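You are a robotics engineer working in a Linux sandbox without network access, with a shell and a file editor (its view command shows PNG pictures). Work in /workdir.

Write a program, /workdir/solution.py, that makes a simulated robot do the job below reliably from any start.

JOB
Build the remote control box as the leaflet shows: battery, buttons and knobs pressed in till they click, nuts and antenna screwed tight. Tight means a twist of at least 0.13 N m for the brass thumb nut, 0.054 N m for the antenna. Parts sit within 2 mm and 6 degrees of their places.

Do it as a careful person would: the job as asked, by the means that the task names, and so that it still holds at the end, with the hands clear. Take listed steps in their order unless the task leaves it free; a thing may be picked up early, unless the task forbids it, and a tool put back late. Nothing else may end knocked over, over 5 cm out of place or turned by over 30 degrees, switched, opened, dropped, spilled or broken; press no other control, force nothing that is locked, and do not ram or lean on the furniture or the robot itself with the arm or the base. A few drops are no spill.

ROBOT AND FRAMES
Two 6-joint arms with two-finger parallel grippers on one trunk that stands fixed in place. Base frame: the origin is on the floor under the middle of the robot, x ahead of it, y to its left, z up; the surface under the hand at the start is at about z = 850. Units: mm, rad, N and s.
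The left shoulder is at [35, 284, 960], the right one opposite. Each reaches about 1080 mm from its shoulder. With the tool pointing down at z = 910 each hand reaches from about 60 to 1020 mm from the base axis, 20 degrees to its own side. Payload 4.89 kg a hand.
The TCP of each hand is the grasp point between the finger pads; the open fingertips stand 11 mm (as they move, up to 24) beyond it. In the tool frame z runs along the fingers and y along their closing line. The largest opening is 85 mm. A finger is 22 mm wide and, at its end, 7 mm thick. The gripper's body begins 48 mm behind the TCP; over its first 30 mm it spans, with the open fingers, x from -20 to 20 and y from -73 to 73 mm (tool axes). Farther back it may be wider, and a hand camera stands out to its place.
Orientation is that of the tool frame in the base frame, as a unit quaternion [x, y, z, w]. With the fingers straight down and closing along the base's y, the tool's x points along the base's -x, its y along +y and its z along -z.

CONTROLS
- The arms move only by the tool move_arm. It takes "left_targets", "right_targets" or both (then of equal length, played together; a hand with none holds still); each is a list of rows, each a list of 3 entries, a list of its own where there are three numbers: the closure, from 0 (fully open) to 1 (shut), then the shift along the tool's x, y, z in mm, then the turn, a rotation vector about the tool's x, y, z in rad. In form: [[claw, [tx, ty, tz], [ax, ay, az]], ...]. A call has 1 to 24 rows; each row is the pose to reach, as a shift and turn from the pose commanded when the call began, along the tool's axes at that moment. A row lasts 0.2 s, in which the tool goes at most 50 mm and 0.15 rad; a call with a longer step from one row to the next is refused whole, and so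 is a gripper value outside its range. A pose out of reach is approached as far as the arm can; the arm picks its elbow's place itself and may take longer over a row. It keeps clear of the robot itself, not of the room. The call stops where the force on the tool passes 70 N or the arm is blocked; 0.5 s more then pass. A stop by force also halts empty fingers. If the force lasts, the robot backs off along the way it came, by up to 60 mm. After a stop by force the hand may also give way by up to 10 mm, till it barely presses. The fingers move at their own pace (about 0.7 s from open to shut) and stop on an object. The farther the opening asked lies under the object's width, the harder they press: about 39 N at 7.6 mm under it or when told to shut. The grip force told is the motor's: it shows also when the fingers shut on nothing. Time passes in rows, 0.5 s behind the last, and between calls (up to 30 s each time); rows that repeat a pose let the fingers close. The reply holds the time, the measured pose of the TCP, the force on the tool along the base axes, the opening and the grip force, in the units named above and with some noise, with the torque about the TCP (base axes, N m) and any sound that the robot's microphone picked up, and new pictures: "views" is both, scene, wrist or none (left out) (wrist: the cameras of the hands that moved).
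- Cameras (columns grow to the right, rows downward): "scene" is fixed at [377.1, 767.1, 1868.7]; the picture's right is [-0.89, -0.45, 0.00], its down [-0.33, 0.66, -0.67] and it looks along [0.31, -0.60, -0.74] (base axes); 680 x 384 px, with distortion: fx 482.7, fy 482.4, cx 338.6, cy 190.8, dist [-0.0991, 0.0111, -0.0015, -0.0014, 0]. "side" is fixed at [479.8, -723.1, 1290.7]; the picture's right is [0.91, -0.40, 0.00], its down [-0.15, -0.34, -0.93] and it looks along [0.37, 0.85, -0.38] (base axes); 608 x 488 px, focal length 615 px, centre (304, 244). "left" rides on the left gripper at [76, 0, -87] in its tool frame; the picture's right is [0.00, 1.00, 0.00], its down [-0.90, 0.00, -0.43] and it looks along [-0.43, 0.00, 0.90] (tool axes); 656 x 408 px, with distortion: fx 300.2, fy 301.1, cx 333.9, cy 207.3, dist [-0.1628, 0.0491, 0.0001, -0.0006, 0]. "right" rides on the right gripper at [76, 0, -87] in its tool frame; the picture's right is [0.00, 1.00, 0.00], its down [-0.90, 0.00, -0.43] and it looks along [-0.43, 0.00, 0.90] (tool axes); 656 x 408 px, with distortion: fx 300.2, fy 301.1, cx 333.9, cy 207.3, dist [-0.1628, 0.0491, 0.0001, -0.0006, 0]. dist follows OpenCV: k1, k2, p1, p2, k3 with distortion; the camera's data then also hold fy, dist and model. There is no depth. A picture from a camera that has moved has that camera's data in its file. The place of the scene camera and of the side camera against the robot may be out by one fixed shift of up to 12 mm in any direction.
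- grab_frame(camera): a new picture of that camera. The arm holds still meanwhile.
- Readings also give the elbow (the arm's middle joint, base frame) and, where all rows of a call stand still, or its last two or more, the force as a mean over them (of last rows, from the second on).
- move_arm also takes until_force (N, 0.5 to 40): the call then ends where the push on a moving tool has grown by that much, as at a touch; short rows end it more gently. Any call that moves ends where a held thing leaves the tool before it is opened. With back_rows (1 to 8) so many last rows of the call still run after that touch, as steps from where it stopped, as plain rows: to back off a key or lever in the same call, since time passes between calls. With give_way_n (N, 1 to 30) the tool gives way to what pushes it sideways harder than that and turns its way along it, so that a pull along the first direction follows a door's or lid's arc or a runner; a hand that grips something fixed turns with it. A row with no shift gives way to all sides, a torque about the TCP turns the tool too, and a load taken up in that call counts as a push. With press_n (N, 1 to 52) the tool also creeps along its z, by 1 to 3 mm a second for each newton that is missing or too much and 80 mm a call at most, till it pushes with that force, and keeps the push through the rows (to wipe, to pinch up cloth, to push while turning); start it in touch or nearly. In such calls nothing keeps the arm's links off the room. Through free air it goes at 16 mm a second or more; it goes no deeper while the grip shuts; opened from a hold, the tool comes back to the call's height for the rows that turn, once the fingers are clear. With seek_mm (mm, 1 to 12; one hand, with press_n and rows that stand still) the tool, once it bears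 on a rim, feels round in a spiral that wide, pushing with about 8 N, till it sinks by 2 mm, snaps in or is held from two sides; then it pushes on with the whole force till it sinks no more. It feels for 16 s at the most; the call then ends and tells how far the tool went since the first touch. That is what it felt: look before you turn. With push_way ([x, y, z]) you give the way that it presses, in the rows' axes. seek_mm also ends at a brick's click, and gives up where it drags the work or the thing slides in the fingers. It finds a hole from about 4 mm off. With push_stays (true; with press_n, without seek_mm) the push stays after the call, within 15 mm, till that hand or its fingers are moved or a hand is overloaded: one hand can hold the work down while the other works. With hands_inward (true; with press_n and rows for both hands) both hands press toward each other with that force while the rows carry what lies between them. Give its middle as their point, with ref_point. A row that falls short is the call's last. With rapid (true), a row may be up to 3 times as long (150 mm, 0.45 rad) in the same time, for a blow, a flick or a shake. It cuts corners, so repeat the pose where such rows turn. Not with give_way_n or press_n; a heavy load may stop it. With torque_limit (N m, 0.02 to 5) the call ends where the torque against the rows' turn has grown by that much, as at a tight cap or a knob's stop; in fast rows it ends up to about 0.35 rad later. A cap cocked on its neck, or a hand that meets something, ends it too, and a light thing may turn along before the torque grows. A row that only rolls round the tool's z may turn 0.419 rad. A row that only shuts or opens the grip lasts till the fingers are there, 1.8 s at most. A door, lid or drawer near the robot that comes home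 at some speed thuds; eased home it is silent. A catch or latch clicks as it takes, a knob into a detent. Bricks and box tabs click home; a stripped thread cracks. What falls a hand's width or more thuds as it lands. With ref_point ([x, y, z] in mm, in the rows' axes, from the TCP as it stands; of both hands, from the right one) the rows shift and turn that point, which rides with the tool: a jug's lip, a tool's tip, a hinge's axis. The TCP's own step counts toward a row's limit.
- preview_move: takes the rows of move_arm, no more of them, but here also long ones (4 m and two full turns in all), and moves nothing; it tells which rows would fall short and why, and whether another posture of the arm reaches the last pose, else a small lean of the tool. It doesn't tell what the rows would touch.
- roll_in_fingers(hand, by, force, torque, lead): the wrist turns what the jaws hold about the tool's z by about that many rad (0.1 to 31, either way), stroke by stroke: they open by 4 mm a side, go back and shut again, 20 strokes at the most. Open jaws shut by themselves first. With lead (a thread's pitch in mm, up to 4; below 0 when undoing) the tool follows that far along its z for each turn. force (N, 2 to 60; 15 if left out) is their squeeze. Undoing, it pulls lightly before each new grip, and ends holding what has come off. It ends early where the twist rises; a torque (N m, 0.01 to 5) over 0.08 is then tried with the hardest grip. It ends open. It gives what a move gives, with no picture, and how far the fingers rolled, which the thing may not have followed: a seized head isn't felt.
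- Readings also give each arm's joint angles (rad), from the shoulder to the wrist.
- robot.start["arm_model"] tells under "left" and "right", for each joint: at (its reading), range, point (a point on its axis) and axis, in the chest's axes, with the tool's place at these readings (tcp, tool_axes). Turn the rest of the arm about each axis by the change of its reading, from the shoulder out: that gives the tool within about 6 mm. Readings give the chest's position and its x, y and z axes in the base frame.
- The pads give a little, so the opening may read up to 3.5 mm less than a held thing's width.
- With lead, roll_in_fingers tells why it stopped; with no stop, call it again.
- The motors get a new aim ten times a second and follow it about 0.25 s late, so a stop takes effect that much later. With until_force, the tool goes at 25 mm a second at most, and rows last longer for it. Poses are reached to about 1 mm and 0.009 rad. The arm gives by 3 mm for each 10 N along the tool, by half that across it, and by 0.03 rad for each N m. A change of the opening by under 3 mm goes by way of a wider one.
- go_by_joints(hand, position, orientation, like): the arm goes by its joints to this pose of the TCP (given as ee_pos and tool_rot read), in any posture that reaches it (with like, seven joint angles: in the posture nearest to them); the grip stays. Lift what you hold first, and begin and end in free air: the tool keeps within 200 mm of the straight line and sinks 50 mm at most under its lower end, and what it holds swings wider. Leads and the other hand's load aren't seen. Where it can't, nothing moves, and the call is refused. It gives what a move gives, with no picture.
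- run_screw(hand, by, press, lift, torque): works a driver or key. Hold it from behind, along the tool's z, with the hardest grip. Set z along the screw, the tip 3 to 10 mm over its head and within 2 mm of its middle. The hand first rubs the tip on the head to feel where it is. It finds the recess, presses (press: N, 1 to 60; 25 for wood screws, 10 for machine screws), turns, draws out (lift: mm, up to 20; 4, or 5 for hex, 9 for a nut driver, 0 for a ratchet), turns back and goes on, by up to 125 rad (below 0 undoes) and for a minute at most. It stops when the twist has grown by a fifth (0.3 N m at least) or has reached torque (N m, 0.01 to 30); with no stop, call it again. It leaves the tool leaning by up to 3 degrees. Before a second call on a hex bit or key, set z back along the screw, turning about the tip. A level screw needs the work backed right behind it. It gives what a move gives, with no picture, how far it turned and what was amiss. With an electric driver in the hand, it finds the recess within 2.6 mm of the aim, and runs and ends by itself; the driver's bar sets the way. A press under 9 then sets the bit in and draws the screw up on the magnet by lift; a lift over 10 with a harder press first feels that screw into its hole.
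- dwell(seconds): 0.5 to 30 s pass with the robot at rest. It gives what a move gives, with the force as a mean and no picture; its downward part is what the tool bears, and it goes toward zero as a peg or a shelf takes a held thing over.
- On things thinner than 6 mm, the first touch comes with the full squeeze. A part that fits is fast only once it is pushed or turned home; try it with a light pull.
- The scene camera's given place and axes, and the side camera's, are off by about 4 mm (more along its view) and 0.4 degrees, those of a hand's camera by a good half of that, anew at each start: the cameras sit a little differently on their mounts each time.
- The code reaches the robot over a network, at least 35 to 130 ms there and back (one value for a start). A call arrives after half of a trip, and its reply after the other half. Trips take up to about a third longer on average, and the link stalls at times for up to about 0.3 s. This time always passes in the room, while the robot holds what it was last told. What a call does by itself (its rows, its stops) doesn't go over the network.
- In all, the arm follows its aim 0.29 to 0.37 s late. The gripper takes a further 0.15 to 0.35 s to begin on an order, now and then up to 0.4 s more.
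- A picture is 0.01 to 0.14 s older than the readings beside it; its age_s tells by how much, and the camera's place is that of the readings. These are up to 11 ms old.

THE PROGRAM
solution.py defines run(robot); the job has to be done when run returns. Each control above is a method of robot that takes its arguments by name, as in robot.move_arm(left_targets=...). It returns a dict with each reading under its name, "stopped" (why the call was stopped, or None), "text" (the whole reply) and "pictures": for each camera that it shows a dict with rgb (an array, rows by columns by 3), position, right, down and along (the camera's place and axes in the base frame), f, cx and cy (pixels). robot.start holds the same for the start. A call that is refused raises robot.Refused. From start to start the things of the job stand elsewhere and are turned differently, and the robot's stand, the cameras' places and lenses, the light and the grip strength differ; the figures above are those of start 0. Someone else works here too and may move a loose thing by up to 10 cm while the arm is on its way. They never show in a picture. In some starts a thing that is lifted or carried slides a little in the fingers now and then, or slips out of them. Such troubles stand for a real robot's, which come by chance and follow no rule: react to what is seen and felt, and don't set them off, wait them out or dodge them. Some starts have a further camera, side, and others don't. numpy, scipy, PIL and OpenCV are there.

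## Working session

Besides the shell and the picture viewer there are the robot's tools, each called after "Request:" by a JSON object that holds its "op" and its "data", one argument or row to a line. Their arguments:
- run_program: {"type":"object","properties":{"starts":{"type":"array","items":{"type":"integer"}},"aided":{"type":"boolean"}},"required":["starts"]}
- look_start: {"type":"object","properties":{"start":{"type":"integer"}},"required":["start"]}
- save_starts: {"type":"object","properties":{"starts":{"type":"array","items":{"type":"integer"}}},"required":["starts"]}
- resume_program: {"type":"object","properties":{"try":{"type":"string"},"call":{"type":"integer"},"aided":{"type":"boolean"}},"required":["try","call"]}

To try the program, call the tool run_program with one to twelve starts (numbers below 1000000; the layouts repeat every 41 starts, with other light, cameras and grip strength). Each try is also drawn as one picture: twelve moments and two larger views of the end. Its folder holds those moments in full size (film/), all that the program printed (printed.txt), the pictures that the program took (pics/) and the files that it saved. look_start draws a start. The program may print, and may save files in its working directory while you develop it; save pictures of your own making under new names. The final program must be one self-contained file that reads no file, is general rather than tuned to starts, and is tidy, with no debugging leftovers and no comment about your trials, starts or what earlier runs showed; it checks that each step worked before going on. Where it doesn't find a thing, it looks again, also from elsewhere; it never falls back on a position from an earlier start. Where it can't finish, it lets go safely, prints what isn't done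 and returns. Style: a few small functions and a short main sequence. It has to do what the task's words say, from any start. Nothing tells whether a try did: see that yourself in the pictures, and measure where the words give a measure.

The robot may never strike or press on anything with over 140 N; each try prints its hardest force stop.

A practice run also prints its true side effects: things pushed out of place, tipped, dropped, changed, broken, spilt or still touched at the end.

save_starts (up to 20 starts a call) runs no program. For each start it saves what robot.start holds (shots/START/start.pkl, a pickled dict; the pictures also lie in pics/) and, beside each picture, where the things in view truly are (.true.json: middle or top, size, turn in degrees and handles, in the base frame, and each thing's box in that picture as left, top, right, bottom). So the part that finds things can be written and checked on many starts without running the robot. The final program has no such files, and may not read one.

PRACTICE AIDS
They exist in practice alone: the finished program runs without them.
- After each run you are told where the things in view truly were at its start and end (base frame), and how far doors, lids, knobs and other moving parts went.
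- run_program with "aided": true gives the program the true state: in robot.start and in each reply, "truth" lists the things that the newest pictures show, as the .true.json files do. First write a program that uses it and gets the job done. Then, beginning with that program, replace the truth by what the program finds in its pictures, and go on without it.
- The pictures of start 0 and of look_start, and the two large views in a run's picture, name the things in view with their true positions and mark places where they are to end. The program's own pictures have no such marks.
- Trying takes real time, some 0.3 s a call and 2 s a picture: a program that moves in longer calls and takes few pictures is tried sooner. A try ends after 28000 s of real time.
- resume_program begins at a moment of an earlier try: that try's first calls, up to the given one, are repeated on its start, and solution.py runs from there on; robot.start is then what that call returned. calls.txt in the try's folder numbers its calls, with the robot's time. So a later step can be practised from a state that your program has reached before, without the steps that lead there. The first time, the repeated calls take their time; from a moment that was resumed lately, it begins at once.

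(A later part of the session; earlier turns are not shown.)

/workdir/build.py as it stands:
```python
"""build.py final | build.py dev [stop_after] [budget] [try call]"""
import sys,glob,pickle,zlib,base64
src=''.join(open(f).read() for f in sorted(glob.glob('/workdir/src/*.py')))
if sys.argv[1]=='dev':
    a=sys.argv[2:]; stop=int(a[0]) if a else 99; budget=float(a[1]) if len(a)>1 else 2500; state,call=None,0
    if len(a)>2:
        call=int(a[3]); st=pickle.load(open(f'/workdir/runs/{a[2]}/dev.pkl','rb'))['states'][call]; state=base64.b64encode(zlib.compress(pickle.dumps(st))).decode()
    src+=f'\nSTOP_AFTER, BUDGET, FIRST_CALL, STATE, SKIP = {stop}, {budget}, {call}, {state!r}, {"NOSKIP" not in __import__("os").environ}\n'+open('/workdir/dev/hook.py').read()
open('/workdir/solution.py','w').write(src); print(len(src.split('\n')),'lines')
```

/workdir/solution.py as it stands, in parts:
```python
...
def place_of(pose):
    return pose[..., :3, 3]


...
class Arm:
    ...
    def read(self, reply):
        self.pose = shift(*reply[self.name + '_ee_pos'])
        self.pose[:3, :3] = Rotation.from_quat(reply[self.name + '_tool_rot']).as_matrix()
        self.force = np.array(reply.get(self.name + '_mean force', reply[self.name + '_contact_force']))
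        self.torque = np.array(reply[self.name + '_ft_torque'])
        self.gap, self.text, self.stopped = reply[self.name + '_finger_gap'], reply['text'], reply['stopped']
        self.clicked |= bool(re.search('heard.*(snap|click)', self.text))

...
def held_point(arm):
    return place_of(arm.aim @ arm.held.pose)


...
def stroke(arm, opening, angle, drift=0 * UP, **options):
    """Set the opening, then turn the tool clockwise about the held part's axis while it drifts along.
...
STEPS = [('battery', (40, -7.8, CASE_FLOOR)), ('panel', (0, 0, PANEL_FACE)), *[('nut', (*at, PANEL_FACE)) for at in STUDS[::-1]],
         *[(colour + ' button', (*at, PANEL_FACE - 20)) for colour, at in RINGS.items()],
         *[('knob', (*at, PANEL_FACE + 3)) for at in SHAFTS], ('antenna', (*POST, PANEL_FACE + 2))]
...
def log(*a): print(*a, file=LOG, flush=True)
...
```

Request:
{"op": "run_program", "data": {
  "starts": [72,76,78,80,82,90,115,79,77,66],
  "aided": true
}}

```text
start 72: the program ran to its end; ended at 1055 s after 437 calls; force stops 0; side effects: none; picture: runs/027_start72/film.png
truly, at the start (base frame, mm): front panel middle [984.0, 196.0, 884.0], turned 172.0 degrees; nine-volt battery middle [740.0, -83.0, 868.0], turned 141.0 degrees; brass thumb nut middle [706.0, -27.0, 865.0], turned -135.0 degrees; brass thumb nut middle [783.0, -348.0, 856.0], turned -154.0 degrees; green push button middle [574.0, -172.0, 863.0], turned 145.0 degrees; yellow push button middle [727.0, -163.0, 873.0], turned 111.0 degrees; red push button middle [668.0, -121.0, 873.0], turned 21.0 degrees; blue push button middle [689.0, -216.0, 873.0], turned -135.0 degrees; encoder knob middle [827.0, -327.0, 858.0], turned 28.0 degrees; encoder knob middle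 [540.0, -184.0, 858.0], turned 43.0 degrees; encoder knob middle [623.0, -271.0, 858.0], turned 37.0 degrees; antenna middle [647.0, -173.0, 892.0], turned -135.0 degrees; fifth-lowest-row far-right drawer middle [994.0, -370.0, 1112.0], slid to 4.0 (shut 0.0, open 118.0); motors drawer middle [997.0, -373.0, 1157.0], slid to 0.0 (shut 0.0, open 118.0); fourth-lowest-row far-right drawer middle [997.0, -373.0, 1067.0], slid to 0.0 (shut 0.0, open 118.0); battery box middle [993.0, -315.0, 1013.0], turned -136.0 degrees
truly, at the end (base frame, mm): front panel middle [847.0, 30.0, 916.0], turned -135.0 degrees; nine-volt battery middle [813.0, 7.0, 872.0], turned -135.0 degrees; brass thumb nut middle [820.0, -59.0, 914.0], turned -52.0 degrees; brass thumb nut middle [936.0, 57.0, 914.0], turned -147.0 degrees; green push button middle [895.0, 70.0, 902.0], turned 67.0 degrees; yellow push button middle [870.0, 44.0, 902.0], turned 122.0 degrees; red push button middle [868.0, 97.0, 902.0], turned 35.0 degrees; blue push button middle [843.0, 71.0, 902.0], turned -73.0 degrees; encoder knob middle [815.0, -10.0, 919.0], turned -87.0 degrees; encoder knob middle [803.0, 32.0, 919.0], turned 58.0 degrees; encoder knob middle [773.0, 3.0, 919.0], turned 58.0 degrees; antenna middle [852.0, -26.0, 943.0], turned -77.0 degrees
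truly, parts that move: fifth-lowest-row far-right drawer slides from 0 (shut) to 118 (open) mm: 4 at the start, 4 to 4 on the way, 4 at the end; motors drawer slides from 0 (shut) to 118 (open) mm: 0 at the start, 0 to 0 on the way, 0 at the end; fourth-lowest-row far-right drawer slides from 0 (shut) to 118 (open) mm: 0 at the start, 0 to 0 on the way, 0 at the end; servo tester switch turns from -12 (shut) to 12 (open) degrees: -12 at the start, -12 to -12 on the way, -12 at the end; sweep button slides from 0 (shut) to 3 (open) mm: -0 at the start, -0 to -0 on the way, -0 at the end; second-lowest-row far-right drawer slides from 0 (shut) to 118 (open) mm: 0 at the start, 0 to 0 on the way, 0 at the end; bottom-row far-right drawer slides from 0 (shut) to 118 (open) mm: 0 at the start, 0 to 0 on the way, 0 at the end
trouble: the nut is not where it was
the box is built
clock 1055.2 cpu 171

start 76: the program ran to its end; ended at 834 s after 381 calls; force stops 0; side effects: none; picture: runs/027_start76/film.png
truly, at the start (base frame, mm): front panel middle [892.0, 172.0, 882.0], turned 136.0 degrees; nine-volt battery middle [549.0, -167.0, 868.0], turned 3.0 degrees; brass thumb nut middle [635.0, -97.0, 865.0], turned -135.0 degrees; brass thumb nut middle [596.0, -136.0, 865.0], turned -135.0 degrees; green push button middle [608.0, -294.0, 873.0], turned -175.0 degrees; yellow push button middle [695.0, -148.0, 873.0], turned -171.0 degrees; red push button middle [659.0, -276.0, 873.0], turned -55.0 degrees; blue push button middle [509.0, -326.0, 864.0], turned -157.0 degrees; encoder knob middle [508.0, -203.0, 867.0], turned -22.0 degrees; encoder knob middle [646.0, -172.0, 867.0], turned -135.0 degrees; encoder knob middle [682.0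, -398.0, 858.0], turned -110.0 degrees; antenna middle [576.0, -244.0, 892.0], turned -135.0 degrees; control case middle [776.0, -41.0, 886.0], turned -135.0 degrees; green project board middle [776.0, -41.0, 861.0], turned -135.0 degrees; fifth-lowest-row far-right drawer middle [924.0, -440.0, 1112.0], slid to 4.0 (shut 0.0, open 118.0); motors drawer middle [926.0, -443.0, 1157.0], slid to 0.0 (shut 0.0, open 118.0)
truly, at the end (base frame, mm): front panel middle [776.0, -40.0, 916.0], turned -135.0 degrees; nine-volt battery middle [742.0, -63.0, 872.0], turned -134.0 degrees; brass thumb nut middle [749.0, -130.0, 914.0], turned -49.0 degrees; brass thumb nut middle [866.0, -14.0, 914.0], turned -119.0 degrees; green push button middle [824.0, 0.0, 902.0], turned -125.0 degrees; yellow push button middle [799.0, -26.0, 902.0], turned -13.0 degrees; red push button middle [798.0, 27.0, 902.0], turned -32.0 degrees; blue push button middle [772.0, 1.0, 902.0], turned -128.0 degrees; encoder knob middle [732.0, -38.0, 919.0], turned -9.0 degrees; encoder knob middle [744.0, -80.0, 919.0], turned -132.0 degrees; encoder knob middle [702.0, -67.0, 919.0], turned -79.0 degrees; antenna middle [781.0, -96.0, 943.0], turned -121.0 degrees
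truly, parts that move: fifth-lowest-row far-right drawer slides from 0 (shut) to 118 (open) mm: 4 at the start, 4 to 4 on the way, 4 at the end; motors drawer slides from 0 (shut) to 118 (open) mm: 0 at the start, 0 to 0 on the way, 0 at the end; fifth-lowest-row fifth-from-left drawer slides from 0 (shut) to 118 (open) mm: 0 at the start, 0 to 0 on the way, 0 at the end; third-lowest-row centre-left drawer slides from 0 (shut) to 118 (open) mm: 0 at the start, 0 to 0 on the way, 0 at the end; sweep button slides from 0 (shut) to 3 (open) mm: -0 at the start, -0 to -0 on the way, -0 at the end; second-lowest-row far-right drawer slides from 0 (shut) to 118 (open) mm: 0 at the start, 0 to 0 on the way, 0 at the end; fifth-lowest-row seventh-from-left drawer slides from 0 (shut) to 118 (open) mm: 0 at the start, 0 to 0 on the way, 0 at the end; bottom-row centre-left drawer slides from 0 (shut) to 118 (open) mm: 0 at the start, 0 to 0 on the way, 0 at the end
the box is built
clock 833.8 cpu 125

start 78: the program ran to its end; ended at 1168 s after 499 calls; force stops 0; side effects: none; picture: runs/027_start78/film.png
truly, at the start (base frame, mm): front panel middle [947.0, 163.0, 884.0], turned -122.0 degrees; nine-volt battery middle [617.0, -270.0, 864.0], turned 176.0 degrees; brass thumb nut middle [515.0, -217.0, 856.0], turned -153.0 degrees; brass thumb nut middle [779.0, -337.0, 856.0], turned 79.0 degrees; green push button middle [689.0, -216.0, 873.0], turned -135.0 degrees; yellow push button middle [760.0, -145.0, 873.0], turned -135.0 degrees; red push button middle [573.0, -325.0, 864.0], turned -175.0 degrees; blue push button middle [637.0, -84.0, 873.0], turned 169.0 degrees; encoder knob middle [562.0, -239.0, 858.0], turned -129.0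 degrees; encoder knob middle [591.0, -147.0, 867.0], turned 13.0 degrees; encoder knob middle [735.0, -182.0, 867.0], turned 156.0 degrees; antenna middle [612.0, -209.0, 892.0], turned -135.0 degrees; motors drawer middle [962.0, -408.0, 1157.0], slid to 0.0 (shut 0.0, open 118.0); fifth-lowest-row far-right drawer middle [959.0, -405.0, 1112.0], slid to 4.0 (shut 0.0, open 118.0); proto drawer middle [982.0, -386.0, 1200.0], slid to 0.0 (shut 0.0, open 118.0); fourth-lowest-row far-right drawer middle [962.0, -408.0, 1067.0], slid to 0.0 (shut 0.0, open 118.0)
truly, at the end (base frame, mm): front panel middle [814.0, -7.0, 916.0], turned -135.0 degrees; nine-volt battery middle [779.0, -29.0, 872.0], turned -135.0 degrees; brass thumb nut middle [902.0, 19.0, 914.0], turned -165.0 degrees; brass thumb nut middle [785.0, -96.0, 914.0], turned -23.0 degrees; green push button middle [862.0, 32.0, 902.0], turned -120.0 degrees; yellow push button middle [836.0, 7.0, 902.0], turned -131.0 degrees; red push button middle [835.0, 59.0, 902.0], turned -143.0 degrees; blue push button middle [810.0, 34.0, 902.0], turned 167.0 degrees; encoder knob middle [739.0, -34.0, 919.0], turned -84.0 degrees; encoder knob middle [769.0, -4.0, 919.0], turned 6.0 degrees; encoder knob middle [781.0, -47.0, 919.0], turned 107.0 degrees; antenna middle [818.0, -63.0, 943.0], turned -125.0 degrees
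truly, parts that move: motors drawer slides from 0 (shut) to 118 (open) mm: 0 at the start, 0 to 0 on the way, 0 at the end; fifth-lowest-row far-right drawer slides from 0 (shut) to 118 (open) mm: 4 at the start, 4 to 4 on the way, 4 at the end; proto drawer slides from 0 (shut) to 118 (open) mm: 0 at the start, 0 to 0 on the way, 0 at the end; fourth-lowest-row far-right drawer slides from 0 (shut) to 118 (open) mm: 0 at the start, 0 to 0 on the way, 0 at the end; sweep button slides from 0 (shut) to 3 (open) mm: -0 at the start, -0 to -0 on the way, -0 at the end; fourth-lowest-row fourth-from-left drawer slides from 0 (shut) to 118 (open) mm: 0 at the start, 0 to 0 on the way, 0 at the end; third-lowest-row far-right drawer slides from 0 (shut) to 118 (open) mm: 0 at the start, 0 to 0 on the way, 0 at the end; second-lowest-row far-right drawer slides from 0 (shut) to 118 (open) mm: 0 at the start, 0 to 0 on the way, 0 at the end
trouble: a part slipped out of the right hand
the box is built
clock 1168.3 cpu 243

start 80: the program ran to its end; ended at 952 s after 412 calls; force stops 0; side effects: none; picture: runs/027_start80/film.png
truly, at the start (base frame, mm): front panel middle [651.0, 314.0, 884.0], turned 32.0 degrees; nine-volt battery middle [876.0, -246.0, 859.0], turned 106.0 degrees; brass thumb nut middle [617.0, -193.0, 865.0], turned 176.0 degrees; brass thumb nut middle [721.0, -104.0, 865.0], turned -115.0 degrees; green push button middle [603.0, -70.0, 873.0], turned -80.0 degrees; yellow push button middle [692.0, -180.0, 873.0], turned 94.0 degrees; red push button middle [603.0, -283.0, 864.0], turned -104.0 degrees; blue push button middle [659.0, -62.0, 873.0], turned 47.0 degrees; encoder knob middle [684.0, -114.0, 867.0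], turned -78.0 degrees; encoder knob middle [840.0, -190.0, 858.0], turned -33.0 degrees; encoder knob middle [672.0, -299.0, 858.0], turned 153.0 degrees; antenna middle [680.0, -215.0, 892.0], turned -90.0 degrees; control case middle [678.0, 70.0, 886.0], turned -90.0 degrees; sweep button middle [637.0, 458.0, 883.0], slid to -0.0 (shut 0.0, open 3.0); battery pack middle [691.0, 462.0, 896.0], turned -90.0 degrees; green project board middle [678.0, 70.0, 861.0], turned -90.0 degrees
truly, at the end (base frame, mm): front panel middle [678.0, 69.0, 916.0], turned -90.0 degrees; nine-volt battery middle [670.0, 29.0, 872.0], turned -91.0 degrees; brass thumb nut middle [722.0, 151.0, 914.0], turned 166.0 degrees; brass thumb nut middle [722.0, -13.0, 914.0], turned -171.0 degrees; green push button middle [684.0, 131.0, 902.0], turned -67.0 degrees; yellow push button middle [684.0, 95.0, 902.0], turned 101.0 degrees; red push button middle [646.0, 131.0, 902.0], turned -73.0 degrees; blue push button middle [646.0, 95.0, 902.0], turned 66.0 degrees; encoder knob middle [684.0, 18.0, 919.0], turned -68.0 degrees; encoder knob middle [645.0, 39.0, 919.0], turned 164.0 degrees; encoder knob middle [645.0, -3.0, 919.0], turned 175.0 degrees; antenna middle [721.0, 33.0, 943.0], turned 23.0 degrees; servo angle dial middle [641.0, 538.0, 889.0], turned to -0.0 degrees (shut -90.0, open 90.0); servo tester switch middle [637.0, 494.0, 882.0], turned to -12.0 degrees (shut -12.0, open 12.0); practice board middle [670.0, 640.0, 858.0], turned -86.0 degrees; servo tester middle [665.0, 500.0, 884.0], turned -90.0 degrees
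truly, parts that move: sweep button slides from 0 (shut) to 3 (open) mm: -0 at the start, -0 to -0 on the way, -0 at the end; fourth-lowest-row fifth-from-left drawer slides from 0 (shut) to 118 (open) mm: 0 at the start, 0 to 0 on the way, 0 at the end; third-lowest-row centre-right drawer slides from 0 (shut) to 118 (open) mm: 0 at the start, 0 to 0 on the way, 0 at the end; servo tester switch turns from -12 (shut) to 12 (open) degrees: -12 at the start, -12 to -12 on the way, -12 at the end; servo angle dial turns from -90 (shut) to 90 (open) degrees: -0 at the start, -0 to -0 on the way, -0 at the end; fourth-lowest-row far-right drawer slides from 0 (shut) to 118 (open) mm: 0 at the start, 0 to 0 on the way, 0 at the end; fifth-lowest-row far-right drawer slides from 0 (shut) to 118 (open) mm: 4 at the start, 4 to 4 on the way, 4 at the end; motors drawer slides from 0 (shut) to 118 (open) mm: 0 at the start, 0 to 0 on the way, 0 at the end
trouble: the red button is not where it was
the box is built
clock 951.7 cpu 168

start 82: the program ran to its end; ended at 1265 s after 509 calls; force stops 0; side effects: none; picture: runs/027_start82/film.png
truly, at the start (base frame, mm): front panel middle [758.0, 302.0, 881.0], turned -2.0 degrees; nine-volt battery middle [760.0, -179.0, 868.0], turned -19.0 degrees; brass thumb nut middle [1052.0, -189.0, 856.0], turned 122.0 degrees; brass thumb nut middle [847.0, -10.0, 865.0], turned -79.0 degrees; green push button middle [789.0, -45.0, 873.0], turned -4.0 degrees; yellow push button middle [890.0, -15.0, 873.0], turned -90.0 degrees; red push button middle [899.0, -144.0, 873.0], turned -165.0 degrees; blue push button middle [989.0, -184.0, 864.0], turned 25.0 degrees; encoder knob middle [849.0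, -313.0, 858.0], turned 49.0 degrees; encoder knob middle [799.0, -287.0, 858.0], turned 163.0 degrees; encoder knob middle [875.0, -204.0, 858.0], turned -4.0 degrees; antenna middle [830.0, -165.0, 892.0], turned -90.0 degrees; control case middle [828.0, 120.0, 886.0], turned -90.0 degrees; green project board middle [828.0, 120.0, 861.0], turned -90.0 degrees
truly, at the end (base frame, mm): front panel middle [828.0, 119.0, 916.0], turned -90.0 degrees; nine-volt battery middle [820.0, 79.0, 872.0], turned -90.0 degrees; brass thumb nut middle [872.0, 201.0, 914.0], turned 112.0 degrees; brass thumb nut middle [872.0, 37.0, 914.0], turned -158.0 degrees; green push button middle [834.0, 180.0, 902.0], turned 11.0 degrees; yellow push button middle [834.0, 144.0, 902.0], turned -72.0 degrees; red push button middle [796.0, 181.0, 902.0], turned -131.0 degrees; blue push button middle [796.0, 145.0, 902.0], turned 61.0 degrees; encoder knob middle [794.0, 89.0, 919.0], turned 78.0 degrees; encoder knob middle [833.0, 67.0, 919.0], turned -174.0 degrees; encoder knob middle [794.0, 47.0, 919.0], turned -132.0 degrees; antenna middle [870.0, 82.0, 943.0], turned -8.0 degrees
truly, parts that move: sweep button slides from 0 (shut) to 3 (open) mm: -0 at the start, -0 to -0 on the way, -0 at the end; servo tester switch turns from -12 (shut) to 12 (open) degrees: -12 at the start, -12 to -12 on the way, -12 at the end; fourth-lowest-row far-right drawer slides from 0 (shut) to 118 (open) mm: 0 at the start, 0 to 0 on the way, 0 at the end; fifth-lowest-row far-right drawer slides from 0 (shut) to 118 (open) mm: 4 at the start, 4 to 4 on the way, 4 at the end; second-lowest-row far-right drawer slides from 0 (shut) to 118 (open) mm: 0 at the start, 0 to 0 on the way,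 0 at the end; bottom-row far-right drawer slides from 0 (shut) to 118 (open) mm: 0 at the start, 0 to 0 on the way, 0 at the end
trouble: the nut is not where it was
trouble: a part slipped out of the right hand
the box is built
clock 1264.7 cpu 272

start 90: the program ran to its end; ended at 1075 s after 449 calls; force stops 0; side effects: none; picture: runs/027_start90/film.png
truly, at the start (base frame, mm): front panel middle [916.0, 137.0, 881.0], turned -100.0 degrees; nine-volt battery middle [533.0, -256.0, 864.0], turned -30.0 degrees; brass thumb nut middle [769.0, -406.0, 856.0], turned -152.0 degrees; brass thumb nut middle [651.0, -175.0, 865.0], turned -168.0 degrees; green push button middle [690.0, -286.0, 873.0], turned -135.0 degrees; yellow push button middle [561.0, -402.0, 864.0], turned 168.0 degrees; red push button middle [725.0, -251.0, 873.0], turned -135.0 degrees; blue push button middle [582.0, -306.0, 864.0], turned -163.0 degrees; encoder knob middle [667.0, -392.0, 858.0], turned -161.0 degrees; encoder knob middle [655.0, -239.0, 867.0], turned 125.0 degrees; encoder knob middle [698.0, -335.0, 862.0], turned 155.0 degrees; antenna middle [612.0, -279.0, 892.0], turned -135.0 degrees; motors drawer middle [962.0, -479.0, 1157.0], slid to 0.0 (shut 0.0, open 118.0); breadboard middle [970.0, -444.0, 1195.0], turned -141.0 degrees; fifth-lowest-row far-right drawer middle [959.0, -476.0, 1112.0], slid to 4.0 (shut 0.0, open 118.0); proto drawer middle [982.0, -457.0, 1200.0], slid to 0.0 (shut 0.0, open 118.0)
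truly, at the end (base frame, mm): front panel middle [812.0, -77.0, 916.0], turned -135.0 degrees; nine-volt battery middle [778.0, -99.0, 872.0], turned -134.0 degrees; brass thumb nut middle [785.0, -165.0, 914.0], turned -126.0 degrees; brass thumb nut middle [901.0, -49.0, 914.0], turned -174.0 degrees; green push button middle [860.0, -37.0, 902.0], turned -114.0 degrees; yellow push button middle [835.0, -63.0, 902.0], turned -161.0 degrees; red push button middle [833.0, -10.0, 902.0], turned -71.0 degrees; blue push button middle [808.0, -36.0, 902.0], turned -140.0 degrees; encoder knob middle [738.0, -104.0, 919.0], turned 174.0 degrees; encoder knob middle [780.0, -117.0, 919.0], turned 130.0 degrees; encoder knob middle [768.0, -75.0, 919.0], turned -151.0 degrees; antenna middle [817.0, -133.0, 943.0], turned 176.0 degrees
truly, parts that move: motors drawer slides from 0 (shut) to 118 (open) mm: 0 at the start, 0 to 0 on the way, 0 at the end; fifth-lowest-row far-right drawer slides from 0 (shut) to 118 (open) mm: 4 at the start, 4 to 4 on the way, 4 at the end; proto drawer slides from 0 (shut) to 118 (open) mm: 0 at the start, 0 to 0 on the way, 0 at the end; sweep button slides from 0 (shut) to 3 (open) mm: -0 at the start, -0 to -0 on the way, -0 at the end; fourth-lowest-row far-right drawer slides from 0 (shut) to 118 (open) mm: 0 at the start, 0 to 0 on the way, 0 at the end; servo tester switch turns from -12 (shut) to 12 (open) degrees: -12 at the start, -12 to -12 on the way, -12 at the end; second-lowest-row far-right drawer slides from 0 (shut) to 118 (open) mm: 0 at the start, 0 to 0 on the way, 0 at the end; bottom-row far-right drawer slides from 0 (shut) to 118 (open) mm: 0 at the start, 0 to 0 on the way, 0 at the end
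trouble: the nut is not where it was
the box is built
clock 1075.4 cpu 214

start 115: the program ran to its end; ended at 813 s after 369 calls; force stops 0; side effects: none; picture: runs/027_start115/film.png
truly, at the start (base frame, mm): front panel middle [578.0, 280.0, 884.0], turned -90.0 degrees; nine-volt battery middle [520.0, -202.0, 868.0], turned -86.0 degrees; brass thumb nut middle [511.0, -101.0, 865.0], turned 137.0 degrees; brass thumb nut middle [809.0, -228.0, 856.0], turned 47.0 degrees; green push button middle [654.0, -322.0, 864.0], turned 131.0 degrees; yellow push button middle [584.0, -118.0, 873.0], turned 145.0 degrees; red push button middle [721.0, -176.0, 864.0], turned -117.0 degrees; blue push button middle [747.0, -298.0, 864.0], turned -25.0 degrees; encoder knob middle [624.0, -164.0, 867.0], turned 94.0 degrees; encoder knob middle [516.0, -274.0, 858.0], turned -159.0 degrees; encoder knob middle [650.0, -59.0, 867.0], turned -130.0 degrees; antenna middle [580.0, -215.0, 892.0], turned -90.0 degrees; control case middle [578.0, 70.0, 886.0], turned -90.0 degrees; green project board middle [578.0, 70.0, 861.0], turned -90.0 degrees; remote control leaflet middle [778.0, 70.0, 983.0], turned -90.0 degrees; battery pack middle [591.0, 462.0, 896.0], turned -90.0 degrees
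truly, at the end (base frame, mm): front panel middle [578.0, 69.0, 916.0], turned -90.0 degrees; nine-volt battery middle [570.0, 30.0, 872.0], turned -91.0 degrees; brass thumb nut middle [621.0, -13.0, 914.0], turned 103.0 degrees; brass thumb nut middle [622.0, 151.0, 914.0], turned 38.0 degrees; green push button middle [585.0, 131.0, 902.0], turned 176.0 degrees; yellow push button middle [585.0, 95.0, 902.0], turned 158.0 degrees; red push button middle [547.0, 131.0, 902.0], turned -80.0 degrees; blue push button middle [547.0, 95.0, 902.0], turned 14.0 degrees; encoder knob middle [545.0, 39.0, 919.0], turned 112.0 degrees; encoder knob middle [545.0, -3.0, 919.0], turned -144.0 degrees; encoder knob middle [584.0, 18.0, 919.0], turned -156.0 degrees; antenna middle [621.0, 33.0, 943.0], turned -88.0 degrees; servo angle dial middle [541.0, 538.0, 889.0], turned to -0.0 degrees (shut -90.0, open 90.0); servo tester switch middle [537.0, 494.0, 882.0], turned to -12.0 degrees (shut -12.0, open 12.0); sweep button middle [537.0, 458.0, 883.0], slid to -0.0 (shut 0.0, open 3.0); practice board middle [570.0, 640.0, 858.0], turned -86.0 degrees
truly, parts that move: fifth-lowest-row fifth-from-left drawer slides from 0 (shut) to 118 (open) mm: 0 at the start, 0 to 0 on the way, 0 at the end; sweep button slides from 0 (shut) to 3 (open) mm: -0 at the start, -0 to -0 on the way, -0 at the end; servo tester switch turns from -12 (shut) to 12 (open) degrees: -12 at the start, -12 to -12 on the way, -12 at the end; servo angle dial turns from -90 (shut) to 90 (open) degrees: -0 at the start, -0 to -0 on the way, -0 at the end; servo horn turns from -92 (shut) to 92 (open) degrees: -0 at the start, -0 to -0 on the way, -0 at the end; fourth-lowest-row far-right drawer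 slides from 0 (shut) to 118 (open) mm: 0 at the start, 0 to 0 on the way, 0 at the end; fifth-lowest-row far-right drawer slides from 0 (shut) to 118 (open) mm: 4 at the start, 4 to 4 on the way, 4 at the end; motors drawer slides from 0 (shut) to 118 (open) mm: 0 at the start, 0 to 0 on the way, 0 at the end
the box is built
clock 812.7 cpu 134

start 79: the program ran to its end; ended at 958 s after 399 calls; force stops 0; side effects: none; picture: runs/027_start79/film.png
truly, at the start (base frame, mm): front panel middle [996.0, 108.0, 884.0], turned -135.0 degrees; nine-volt battery middle [590.0, -233.0, 866.0], turned 17.0 degrees; brass thumb nut middle [750.0, -436.0, 856.0], turned -16.0 degrees; brass thumb nut middle [692.0, -172.0, 865.0], turned -124.0 degrees; green push button middle [601.0, -334.0, 864.0], turned -120.0 degrees; yellow push button middle [796.0, -180.0, 873.0], turned -135.0 degrees; red push button middle [760.0, -216.0, 873.0], turned -135.0 degrees; blue push button middle [836.0, -350.0, 864.0], turned 98.0 degrees; encoder knob middle [670.0, -213.0, 867.0], turned 71.0 degrees; encoder knob middle [673.0, -299.0, 867.0], turned 166.0 degrees; encoder knob middle [631.0, -281.0, 858.0], turned 134.0 degrees; antenna middle [647.0, -244.0, 892.0], turned -135.0 degrees
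truly, at the end (base frame, mm): front panel middle [848.0, -41.0, 916.0], turned -135.0 degrees; nine-volt battery middle [814.0, -64.0, 872.0], turned -135.0 degrees; brass thumb nut middle [937.0, -15.0, 914.0], turned 10.0 degrees; brass thumb nut middle [821.0, -130.0, 914.0], turned -106.0 degrees; green push button middle [896.0, -2.0, 902.0], turned -96.0 degrees; yellow push button middle [871.0, -27.0, 902.0], turned 168.0 degrees; red push button middle [869.0, 25.0, 902.0], turned -120.0 degrees; blue push button middle [844.0, 0.0, 902.0], turned 123.0 degrees; encoder knob middle [816.0, -81.0, 919.0], turned -100.0 degrees; encoder knob middle [803.0, -39.0, 919.0], turned -142.0 degrees; encoder knob middle [774.0, -69.0, 919.0], turned 128.0 degrees; antenna middle [853.0, -97.0, 943.0], turned -124.0 degrees
truly, parts that move: fourth-lowest-row fifth-from-left drawer slides from 0 (shut) to 118 (open) mm: 0 at the start, 0 to 0 on the way, 0 at the end; sweep button slides from 0 (shut) to 3 (open) mm: -0 at the start, -0 to -0 on the way, -0 at the end; fifth-lowest-row far-right drawer slides from 0 (shut) to 118 (open) mm: 4 at the start, 4 to 4 on the way, 4 at the end; fourth-lowest-row far-right drawer slides from 0 (shut) to 118 (open) mm: 0 at the start, 0 to 0 on the way, 0 at the end; motors drawer slides from 0 (shut) to 118 (open) mm: 0 at the start, 0 to 0 on the way, 0 at the end; third-lowest-row far-right drawer slides from 0 (shut) to 118 (open) mm: 0 at the start, 0 to 0 on the way, 0 at the end; bottom-row far-right drawer slides from 0 (shut) to 118 (open) mm: 0 at the start, 0 to 0 on the way, 0 at the end; second-lowest-row far-right drawer slides from 0 (shut) to 118 (open) mm: 0 at the start, 0 to 0 on the way, 0 at the end
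the box is built
clock 957.8 cpu 186

start 77: the program ran to its end; ended at 1036 s after 479 calls; force stops 0; side effects: none; picture: runs/027_start77/film.png
truly, at the start (base frame, mm): front panel middle [925.0, 108.0, 884.0], turned -135.0 degrees; nine-volt battery middle [556.0, -198.0, 868.0], turned 152.0 degrees; brass thumb nut middle [635.0, -97.0, 865.0], turned -135.0 degrees; brass thumb nut middle [499.0, -223.0, 856.0], turned -23.0 degrees; green push button middle [636.0, -220.0, 873.0], turned 163.0 degrees; yellow push button middle [615.0, -354.0, 864.0], turned 69.0 degrees; red push button middle [558.0, -307.0, 863.0], turned -62.0 degrees; blue push button middle [474.0, -284.0, 864.0], turned -54.0 degrees; encoder knob middle [700.0, -175.0, 867.0], turned 58.0 degrees; encoder knob middle [639.0, -395.0, 858.0], turned 149.0 degrees; encoder knob middle [731.0, -374.0, 858.0], turned 28.0 degrees; antenna middle [576.0, -244.0, 892.0], turned -135.0 degrees; fifth-lowest-row far-right drawer middle [924.0, -440.0, 1112.0], slid to 4.0 (shut 0.0, open 118.0); motors drawer middle [926.0, -443.0, 1157.0], slid to 0.0 (shut 0.0, open 118.0); fourth-lowest-row far-right drawer middle [926.0, -443.0, 1067.0], slid to 0.0 (shut 0.0, open 118.0); latch bolt middle [737.0, -794.0, 940.0], slid to -0.0 (shut 0.0, open 10.0)
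truly, at the end (base frame, mm): front panel middle [778.0, -40.0, 916.0], turned -135.0 degrees; nine-volt battery middle [743.0, -63.0, 872.0], turned -135.0 degrees; brass thumb nut middle [750.0, -130.0, 914.0], turned -49.0 degrees; brass thumb nut middle [866.0, -14.0, 914.0], turned 149.0 degrees; green push button middle [826.0, -1.0, 902.0], turned -178.0 degrees; yellow push button middle [800.0, -26.0, 902.0], turned 92.0 degrees; red push button middle [799.0, 26.0, 902.0], turned -55.0 degrees; blue push button middle [774.0, 1.0, 902.0], turned -31.0 degrees; encoder knob middle [746.0, -80.0, 919.0], turned 62.0 degrees; encoder knob middle [703.0, -67.0, 919.0], turned 180.0 degrees; encoder knob middle [733.0, -38.0, 919.0], turned -130.0 degrees; antenna middle [782.0, -96.0, 943.0], turned -125.0 degrees
truly, parts that move: fifth-lowest-row far-right drawer slides from 0 (shut) to 118 (open) mm: 4 at the start, 4 to 4 on the way, 4 at the end; motors drawer slides from 0 (shut) to 118 (open) mm: 0 at the start, 0 to 0 on the way, 0 at the end; fourth-lowest-row far-right drawer slides from 0 (shut) to 118 (open) mm: 0 at the start, 0 to 0 on the way, 0 at the end; latch bolt slides from 0 (shut) to 10 (open) mm: -0 at the start, -0 to -0 on the way, -0 at the end; sweep button slides from 0 (shut) to 3 (open) mm: -0 at the start, -0 to -0 on the way, -0 at the end; second-lowest-row far-right drawer slides from 0 (shut) to 118 (open) mm: 0 at the start, 0 to 0 on the way, 0 at the end; bottom-row far-right drawer slides from 0 (shut) to 118 (open) mm: 0 at the start, 0 to 0 on the way, 0 at the end
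the box is built
clock 1036.3 cpu 172

start 66: the program ran to its end; ended at 1137 s after 500 calls; force stops 0; side effects: none; picture: runs/027_start66/film.png
truly, at the start (base frame, mm): front panel middle [752.0, 284.0, 883.0], turned 166.0 degrees; nine-volt battery middle [712.0, -141.0, 868.0], turned -45.0 degrees; brass thumb nut middle [718.0, -70.0, 865.0], turned -90.0 degrees; brass thumb nut middle [866.0, -273.0, 856.0], turned 101.0 degrees; green push button middle [840.0, -165.0, 873.0], turned -90.0 degrees; yellow push button middle [840.0, -65.0, 873.0], turned -90.0 degrees; red push button middle [927.0, -187.0, 864.0], turned -109.0 degrees; blue push button middle [775.0, -65.0, 873.0], turned 7.0 degrees; encoder knob middle [748.0, -281.0, 858.0], turned 20.0 degrees; encoder knob middle [778.0, -115.0, 867.0], turned -90.0 degrees; encoder knob middle [778.0, -165.0, 867.0], turned -90.0 degrees; antenna middle [780.0, -215.0, 892.0], turned -90.0 degrees; control case middle [778.0, 70.0, 886.0], turned -90.0 degrees; green project board middle [778.0, 70.0, 861.0], turned -90.0 degrees; sweep button middle [737.0, 458.0, 883.0], slid to -0.0 (shut 0.0, open 3.0)
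truly, at the end (base frame, mm): front panel middle [780.0, 70.0, 916.0], turned -90.0 degrees; nine-volt battery middle [771.0, 29.0, 872.0], turned -90.0 degrees; brass thumb nut middle [823.0, -13.0, 914.0], turned -67.0 degrees; brass thumb nut middle [823.0, 151.0, 914.0], turned 138.0 degrees; green push button middle [786.0, 132.0, 902.0], turned -70.0 degrees; yellow push button middle [786.0, 96.0, 902.0], turned -146.0 degrees; red push button middle [748.0, 132.0, 902.0], turned -78.0 degrees; blue push button middle [748.0, 96.0, 902.0], turned 21.0 degrees; encoder knob middle [746.0, -2.0, 919.0], turned 40.0 degrees; encoder knob middle [786.0, 19.0, 919.0], turned -86.0 degrees; encoder knob middle [747.0, 40.0, 919.0], turned -74.0 degrees; antenna middle [823.0, 34.0, 943.0], turned -52.0 degrees
truly, parts that move: sweep button slides from 0 (shut) to 3 (open) mm: -0 at the start, -0 to -0 on the way, -0 at the end; servo tester switch turns from -12 (shut) to 12 (open) degrees: -12 at the start, -12 to -12 on the way, -12 at the end; fourth-lowest-row far-right drawer slides from 0 (shut) to 118 (open) mm: 0 at the start, 0 to 0 on the way, 0 at the end; fifth-lowest-row far-right drawer slides from 0 (shut) to 118 (open) mm: 4 at the start, 4 to 4 on the way, 4 at the end; bottom-row far-right drawer slides from 0 (shut) to 118 (open) mm: 0 at the start, 0 to 0 on the way, 0 at the end; second-lowest-row far-right drawer slides from 0 (shut) to 118 (open) mm: 0 at the start, 0 to 0 on the way, 0 at the end
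trouble: a part slipped out of the right hand
the box is built
clock 1137.2 cpu 273
```

```bash
cd /workdir; for r in runs/027_*; do echo == $r; grep '@@\|!!' $r/log.txt | cut -c1-260; grep -c crack $r/log.txt; done
```

```text
== runs/027_start115
@@ pull nut True angle 100 yaw 117.0 104.0 tilt 0 twists 18 16 18 21 22 23 24 29 33
@@ pull nut True angle 100 yaw 54.0 38.0 tilt 0 twists 15 13 25 23 23 28 25 25 22 30 31
@@ pull antenna True angle 100 yaw -79.0 -88.0 tilt 0 twists 9 9 7 8 16 26
!! the box is built
0
== runs/027_start66
@@ pull nut True angle 100 yaw -58.0 -67.0 tilt 0 twists 13 15 17 20 21 21 19 16 17 17 12 15 12 9 11 7 6 7 6 2 0 -5 -3 -7 -5 8 13 22 23 20 20 17 19 11 10 15 13 11 10 10 5 4 3 1 2 0 -1 -3 -1 11
!! trouble: a part slipped out of the right hand
@@ pull nut True angle 100 yaw 146.0 138.0 tilt 0 twists 9 13 16 20 21 18 17 12 14 15 12 12 9 10 10 9 6 3 4 3 -1 0 -5 -4 3 6 17 20 20 18 22 18 18 18 16 17 13 11 9 11 6 6 2 -1 2 -2 3 -4 4 12
@@ pull antenna True angle 100 yaw -46.0 -52.0 tilt 15 twists 9 10 8 9 11 13
!! the box is built
0
== runs/027_start72
@@ pull nut True angle 100 yaw -39.0 -52.0 tilt 0 twists 17 23 22 30 23 25 28 26
!! trouble: the nut is not where it was
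@@ pull nut True angle 100 yaw -144.0 -147.0 tilt 30 twists -8 0 11 21 28 29
@@ pull antenna True angle 100 yaw -65.0 -77.0 tilt 5 twists 5 10 8 10 13 11
!! the box is built
0
== runs/027_start76
@@ pull nut True angle 100 yaw -36.0 -49.0 tilt 0 twists 18 18 21 21 21 23 24 29 28
@@ pull nut True angle 100 yaw -106.0 -119.0 tilt 15 twists -4 5 12 14 21 18 20 21 27 28 28
@@ pull antenna True angle 100 yaw -108.0 -122.0 tilt 5 twists 9 9 7 9 11 7 18
!! the box is built
0
== runs/027_start77
@@ pull nut True angle 100 yaw -38.0 -49.0 tilt 0 twists 12 13 16 20 22 17 16 21 20 19 13 9 18 9 10 14 12 6 2 6 1 1 4 -1 -4 0 10 17 18 25 18 21 22 15 16 16 11 19 14 9 10 2 10 6 1 3 -4 -4 -4 -1
@@ pull nut True angle 100 yaw 165.0 149.0 tilt 15 twists -6 4 12 14 16 23 27 20 21 23 18 17 20 18 15 18 12 13 9 11 15 7 3 9 6 3 1 -6 -4 0 3 14 13 20 19 19 18 15 26 15 14 17 18 17 6 4 -5 1 1 -2
@@ pull antenna True angle 100 yaw -115.0 -125.0 tilt 0 twists 5 9 9 8 2 8 9 17
!! the box is built
0
== runs/027_start78
@@ pull nut True angle 100 yaw -19.0 -23.0 tilt 15 twists 12 19 20 23 32 26
@@ pull nut True angle 100 yaw -163.0 -164.0 tilt 30 twists 6 8 1 1 -2 -2 -3 2 6 15 25 28 28
!! trouble: a part slipped out of the right hand
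@@ pull antenna True angle 100 yaw -118.0 -125.0 tilt 0 twists 9 9 7 9 11 13
!! the box is built
0
== runs/027_start79
@@ pull nut True angle 100 yaw -92.0 -106.0 tilt 0 twists 13 15 18 22 22 22 23 21 34
@@ pull nut True angle 95 yaw 12.0 10.0 tilt 30 twists 21 32 27
@@ pull antenna True angle 100 yaw -114.0 -124.0 tilt 0 twists 7 9 6 9 10 18
!! the box is built
0
== runs/027_start80
@@ pull nut True angle 100 yaw -159.0 -171.0 tilt 0 twists 21 12 21 23 23 25 25 29
@@ pull nut True angle 100 yaw 177.0 166.0 tilt 0 twists 14 18 19 20 21 25 28 27
!! trouble: the red button is not where it was
@@ pull antenna True angle 100 yaw 40.0 22.0 tilt 0 twists 3 8 7 6 11 7 10 7 22
!! the box is built
0
== runs/027_start82
@@ pull nut True angle 100 yaw -141.0 -158.0 tilt 15 twists 18 19 24 16 28 24 24 22 22 21 19 15 15 14 10 8 3 3 3 -8 3 11 24 27 32
!! trouble: the nut is not where it was
@@ pull nut True angle 100 yaw 124.0 112.0 tilt 0 twists 20 16 17 20 27 29 32
!! trouble: a part slipped out of the right hand
@@ pull antenna True angle 100 yaw -2.0 -8.0 tilt 20 twists 11 10 11
!! the box is built
0
== runs/027_start90
!! trouble: the nut is not where it was
@@ pull nut True angle 100 yaw -120.0 -126.0 tilt 5 twists 12 14 24 26 24 28
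@@ pull nut True angle 100 yaw -163.0 -174.0 tilt 15 twists 16 14 13 5 4 11 4 3 -1 -1 -6 -8 6 16 8 23 22 19 27 23 29
@@ pull antenna True angle 100 yaw -179.0 176.0 tilt 0 twists 10 9 15
!! the box is built
0
```

```bash
cd /workdir; cat > dev/exp_twist.py <<'E'

STEPS[:] = STEPS[1:2] + STEPS[-1:]
_tighten = tighten
def tighten(bench, arm, seat):
    _tighten(bench, arm, seat)
    out = []
    for k in range(25):
        stroke(arm, 0, 2); out += [f'{100 * (arm.torque + np.cross(place_of(arm.pose) - held_point(arm), arm.force) / 1000)[2]:.0f}', *re.findall('heard[^\n]*', arm.text)]
    log('@@ more', *out, arm.text.split(arm.name + '_finger_force')[1][:7])
E
NOSKIP=1 python3 build.py dev 99 900; cat dev/exp_twist.py >> solution.py; python3 -c "import ast;ast.parse(open('solution.py').read())"
```

```text
1570 lines
```

Request:
{"op": "run_program", "data": {
  "starts": [72,46],
  "aided": true
}}

```text
start 72: the program ran to its end; ended at 304 s after 133 calls; force stops 0; side effects: none; picture: runs/028_start72/film.png
truly, at the start (base frame, mm): front panel middle [984.0, 196.0, 884.0], turned 172.0 degrees; nine-volt battery middle [740.0, -83.0, 868.0], turned 141.0 degrees; brass thumb nut middle [706.0, -27.0, 865.0], turned -135.0 degrees; brass thumb nut middle [783.0, -348.0, 856.0], turned -154.0 degrees; green push button middle [574.0, -172.0, 863.0], turned 145.0 degrees; yellow push button middle [727.0, -163.0, 873.0], turned 111.0 degrees; red push button middle [668.0, -121.0, 873.0], turned 21.0 degrees; blue push button middle [689.0, -216.0, 873.0], turned -135.0 degrees; encoder knob middle [827.0, -327.0, 858.0], turned 28.0 degrees; encoder knob middle [540.0, -184.0, 858.0], turned 43.0 degrees; encoder knob middle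 [623.0, -271.0, 858.0], turned 37.0 degrees; antenna middle [647.0, -173.0, 892.0], turned -135.0 degrees; fifth-lowest-row far-right drawer middle [994.0, -370.0, 1112.0], slid to 4.0 (shut 0.0, open 118.0); motors drawer middle [997.0, -373.0, 1157.0], slid to 0.0 (shut 0.0, open 118.0); fourth-lowest-row far-right drawer middle [997.0, -373.0, 1067.0], slid to 0.0 (shut 0.0, open 118.0); battery box middle [993.0, -315.0, 1013.0], turned -136.0 degrees
truly, at the end (base frame, mm): front panel middle [846.0, 30.0, 916.0], turned -136.0 degrees; nine-volt battery middle [740.0, -82.0, 868.0], turned 141.0 degrees; brass thumb nut middle [705.0, -27.0, 865.0], turned -135.0 degrees; brass thumb nut middle [783.0, -348.0, 856.0], turned -154.0 degrees; green push button middle [574.0, -172.0, 863.0], turned 145.0 degrees; yellow push button middle [727.0, -162.0, 873.0], turned 111.0 degrees; red push button middle [668.0, -121.0, 873.0], turned 21.0 degrees; blue push button middle [689.0, -215.0, 873.0], turned -135.0 degrees; encoder knob middle [827.0, -327.0, 858.0], turned 28.0 degrees; encoder knob middle [540.0, -184.0, 858.0], turned 43.0 degrees; encoder knob middle [623.0, -271.0, 858.0], turned 37.0 degrees; antenna middle [850.0, -26.0, 943.0], turned -124.0 degrees
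truly, parts that move: fifth-lowest-row far-right drawer slides from 0 (shut) to 118 (open) mm: 4 at the start, 4 to 4 on the way, 4 at the end; motors drawer slides from 0 (shut) to 118 (open) mm: 0 at the start, 0 to 0 on the way, 0 at the end; fourth-lowest-row far-right drawer slides from 0 (shut) to 118 (open) mm: 0 at the start, 0 to 0 on the way, 0 at the end; servo tester switch turns from -12 (shut) to 12 (open) degrees: -12 at the start, -12 to -12 on the way, -12 at the end; sweep button slides from 0 (shut) to 3 (open) mm: -0 at the start, -0 to -0 on the way, -0 at the end
the box is built
clock 304.0 cpu 49

start 46: the program ran to its end; ended at 294 s after 131 calls; force stops 0; side effects: none; picture: runs/028_start46/film.png
truly, at the start (base frame, mm): front panel middle [996.0, 179.0, 884.0], turned -135.0 degrees; nine-volt battery middle [622.0, -97.0, 868.0], turned 73.0 degrees; brass thumb nut middle [751.0, -327.0, 856.0], turned -130.0 degrees; brass thumb nut middle [689.0, -342.0, 856.0], turned 0.0 degrees; green push button middle [705.0, -165.0, 873.0], turned 89.0 degrees; yellow push button middle [778.0, -113.0, 873.0], turned -122.0 degrees; red push button middle [776.0, -262.0, 864.0], turned 62.0 degrees; blue push button middle [627.0, -312.0, 864.0], turned -52.0 degrees; encoder knob middle [544.0, -191.0, 858.0], turned -13.0 degrees; encoder knob middle [758.0, -214.0, 860.0], turned -136.0 degrees; encoder knob middle [627.0, -211.0, 858.0], turned -1.0 degrees; antenna middle [647.0, -173.0, 892.0], turned -135.0 degrees
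truly, at the end (base frame, mm): front panel middle [848.0, 31.0, 916.0], turned -136.0 degrees; nine-volt battery middle [621.0, -96.0, 868.0], turned 73.0 degrees; brass thumb nut middle [751.0, -327.0, 856.0], turned -130.0 degrees; brass thumb nut middle [689.0, -342.0, 856.0], turned 0.0 degrees; green push button middle [705.0, -164.0, 873.0], turned 89.0 degrees; yellow push button middle [778.0, -113.0, 873.0], turned -122.0 degrees; red push button middle [776.0, -262.0, 864.0], turned 62.0 degrees; blue push button middle [627.0, -312.0, 864.0], turned -52.0 degrees; encoder knob middle [544.0, -191.0, 858.0], turned -13.0 degrees; encoder knob middle [758.0, -214.0, 860.0], turned -136.0 degrees; encoder knob middle [627.0, -211.0, 858.0], turned -1.0 degrees; antenna middle [852.0, -25.0, 943.0], turned -129.0 degrees
truly, parts that move: fourth-lowest-row fifth-from-left drawer slides from 0 (shut) to 118 (open) mm: 0 at the start, 0 to 0 on the way, 0 at the end; sweep button slides from 0 (shut) to 3 (open) mm: -0 at the start, -0 to -0 on the way, -0 at the end; fifth-lowest-row far-right drawer slides from 0 (shut) to 118 (open) mm: 4 at the start, 4 to 4 on the way, 4 at the end; fourth-lowest-row far-right drawer slides from 0 (shut) to 118 (open) mm: 0 at the start, 0 to 0 on the way, 0 at the end; motors drawer slides from 0 (shut) to 118 (open) mm: 0 at the start, 0 to 0 on the way, 0 at the end; second-lowest-row far-right drawer slides from 0 (shut) to 118 (open) mm: 0 at the start, 0 to 0 on the way, 0 at the end; fourth-lowest-row sixth-from-left drawer slides from 0 (shut) to 118 (open) mm: 0 at the start, 0 to 0 on the way, 0 at the end; second-lowest-row centre-left drawer slides from 0 (shut) to 118 (open) mm: 0 at the start, 0 to 0 on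 the way, 0 at the end
the box is built
clock 294.2 cpu 56
```

```bash
cd /workdir; for r in runs/028_*; do echo == $r; grep '@@\|!!' $r/log.txt | cut -c1-260; grep -c crack $r/log.txt; done
```

```text
== runs/028_start46
@@ pull antenna True angle 100 yaw -112.0 -129.0 tilt 5 twists 6 7 9 7 8 9 11 11 21
@@ more 24 27 33 20 23 25 20 18 18 22 28 26 35 25 29 27 28 22 21 14 18 20 21 29 30 : 42.4
!! the box is built
0
== runs/028_start72
@@ pull antenna True angle 100 yaw -111.0 -123.0 tilt 10 twists 10 8 13 9 9 9 17
@@ more 19 25 24 25 29 24 26 29 33 27 28 28 25 23 16 18 14 17 11 16 19 16 16 22 23 : 42.9
!! the box is built
0
```

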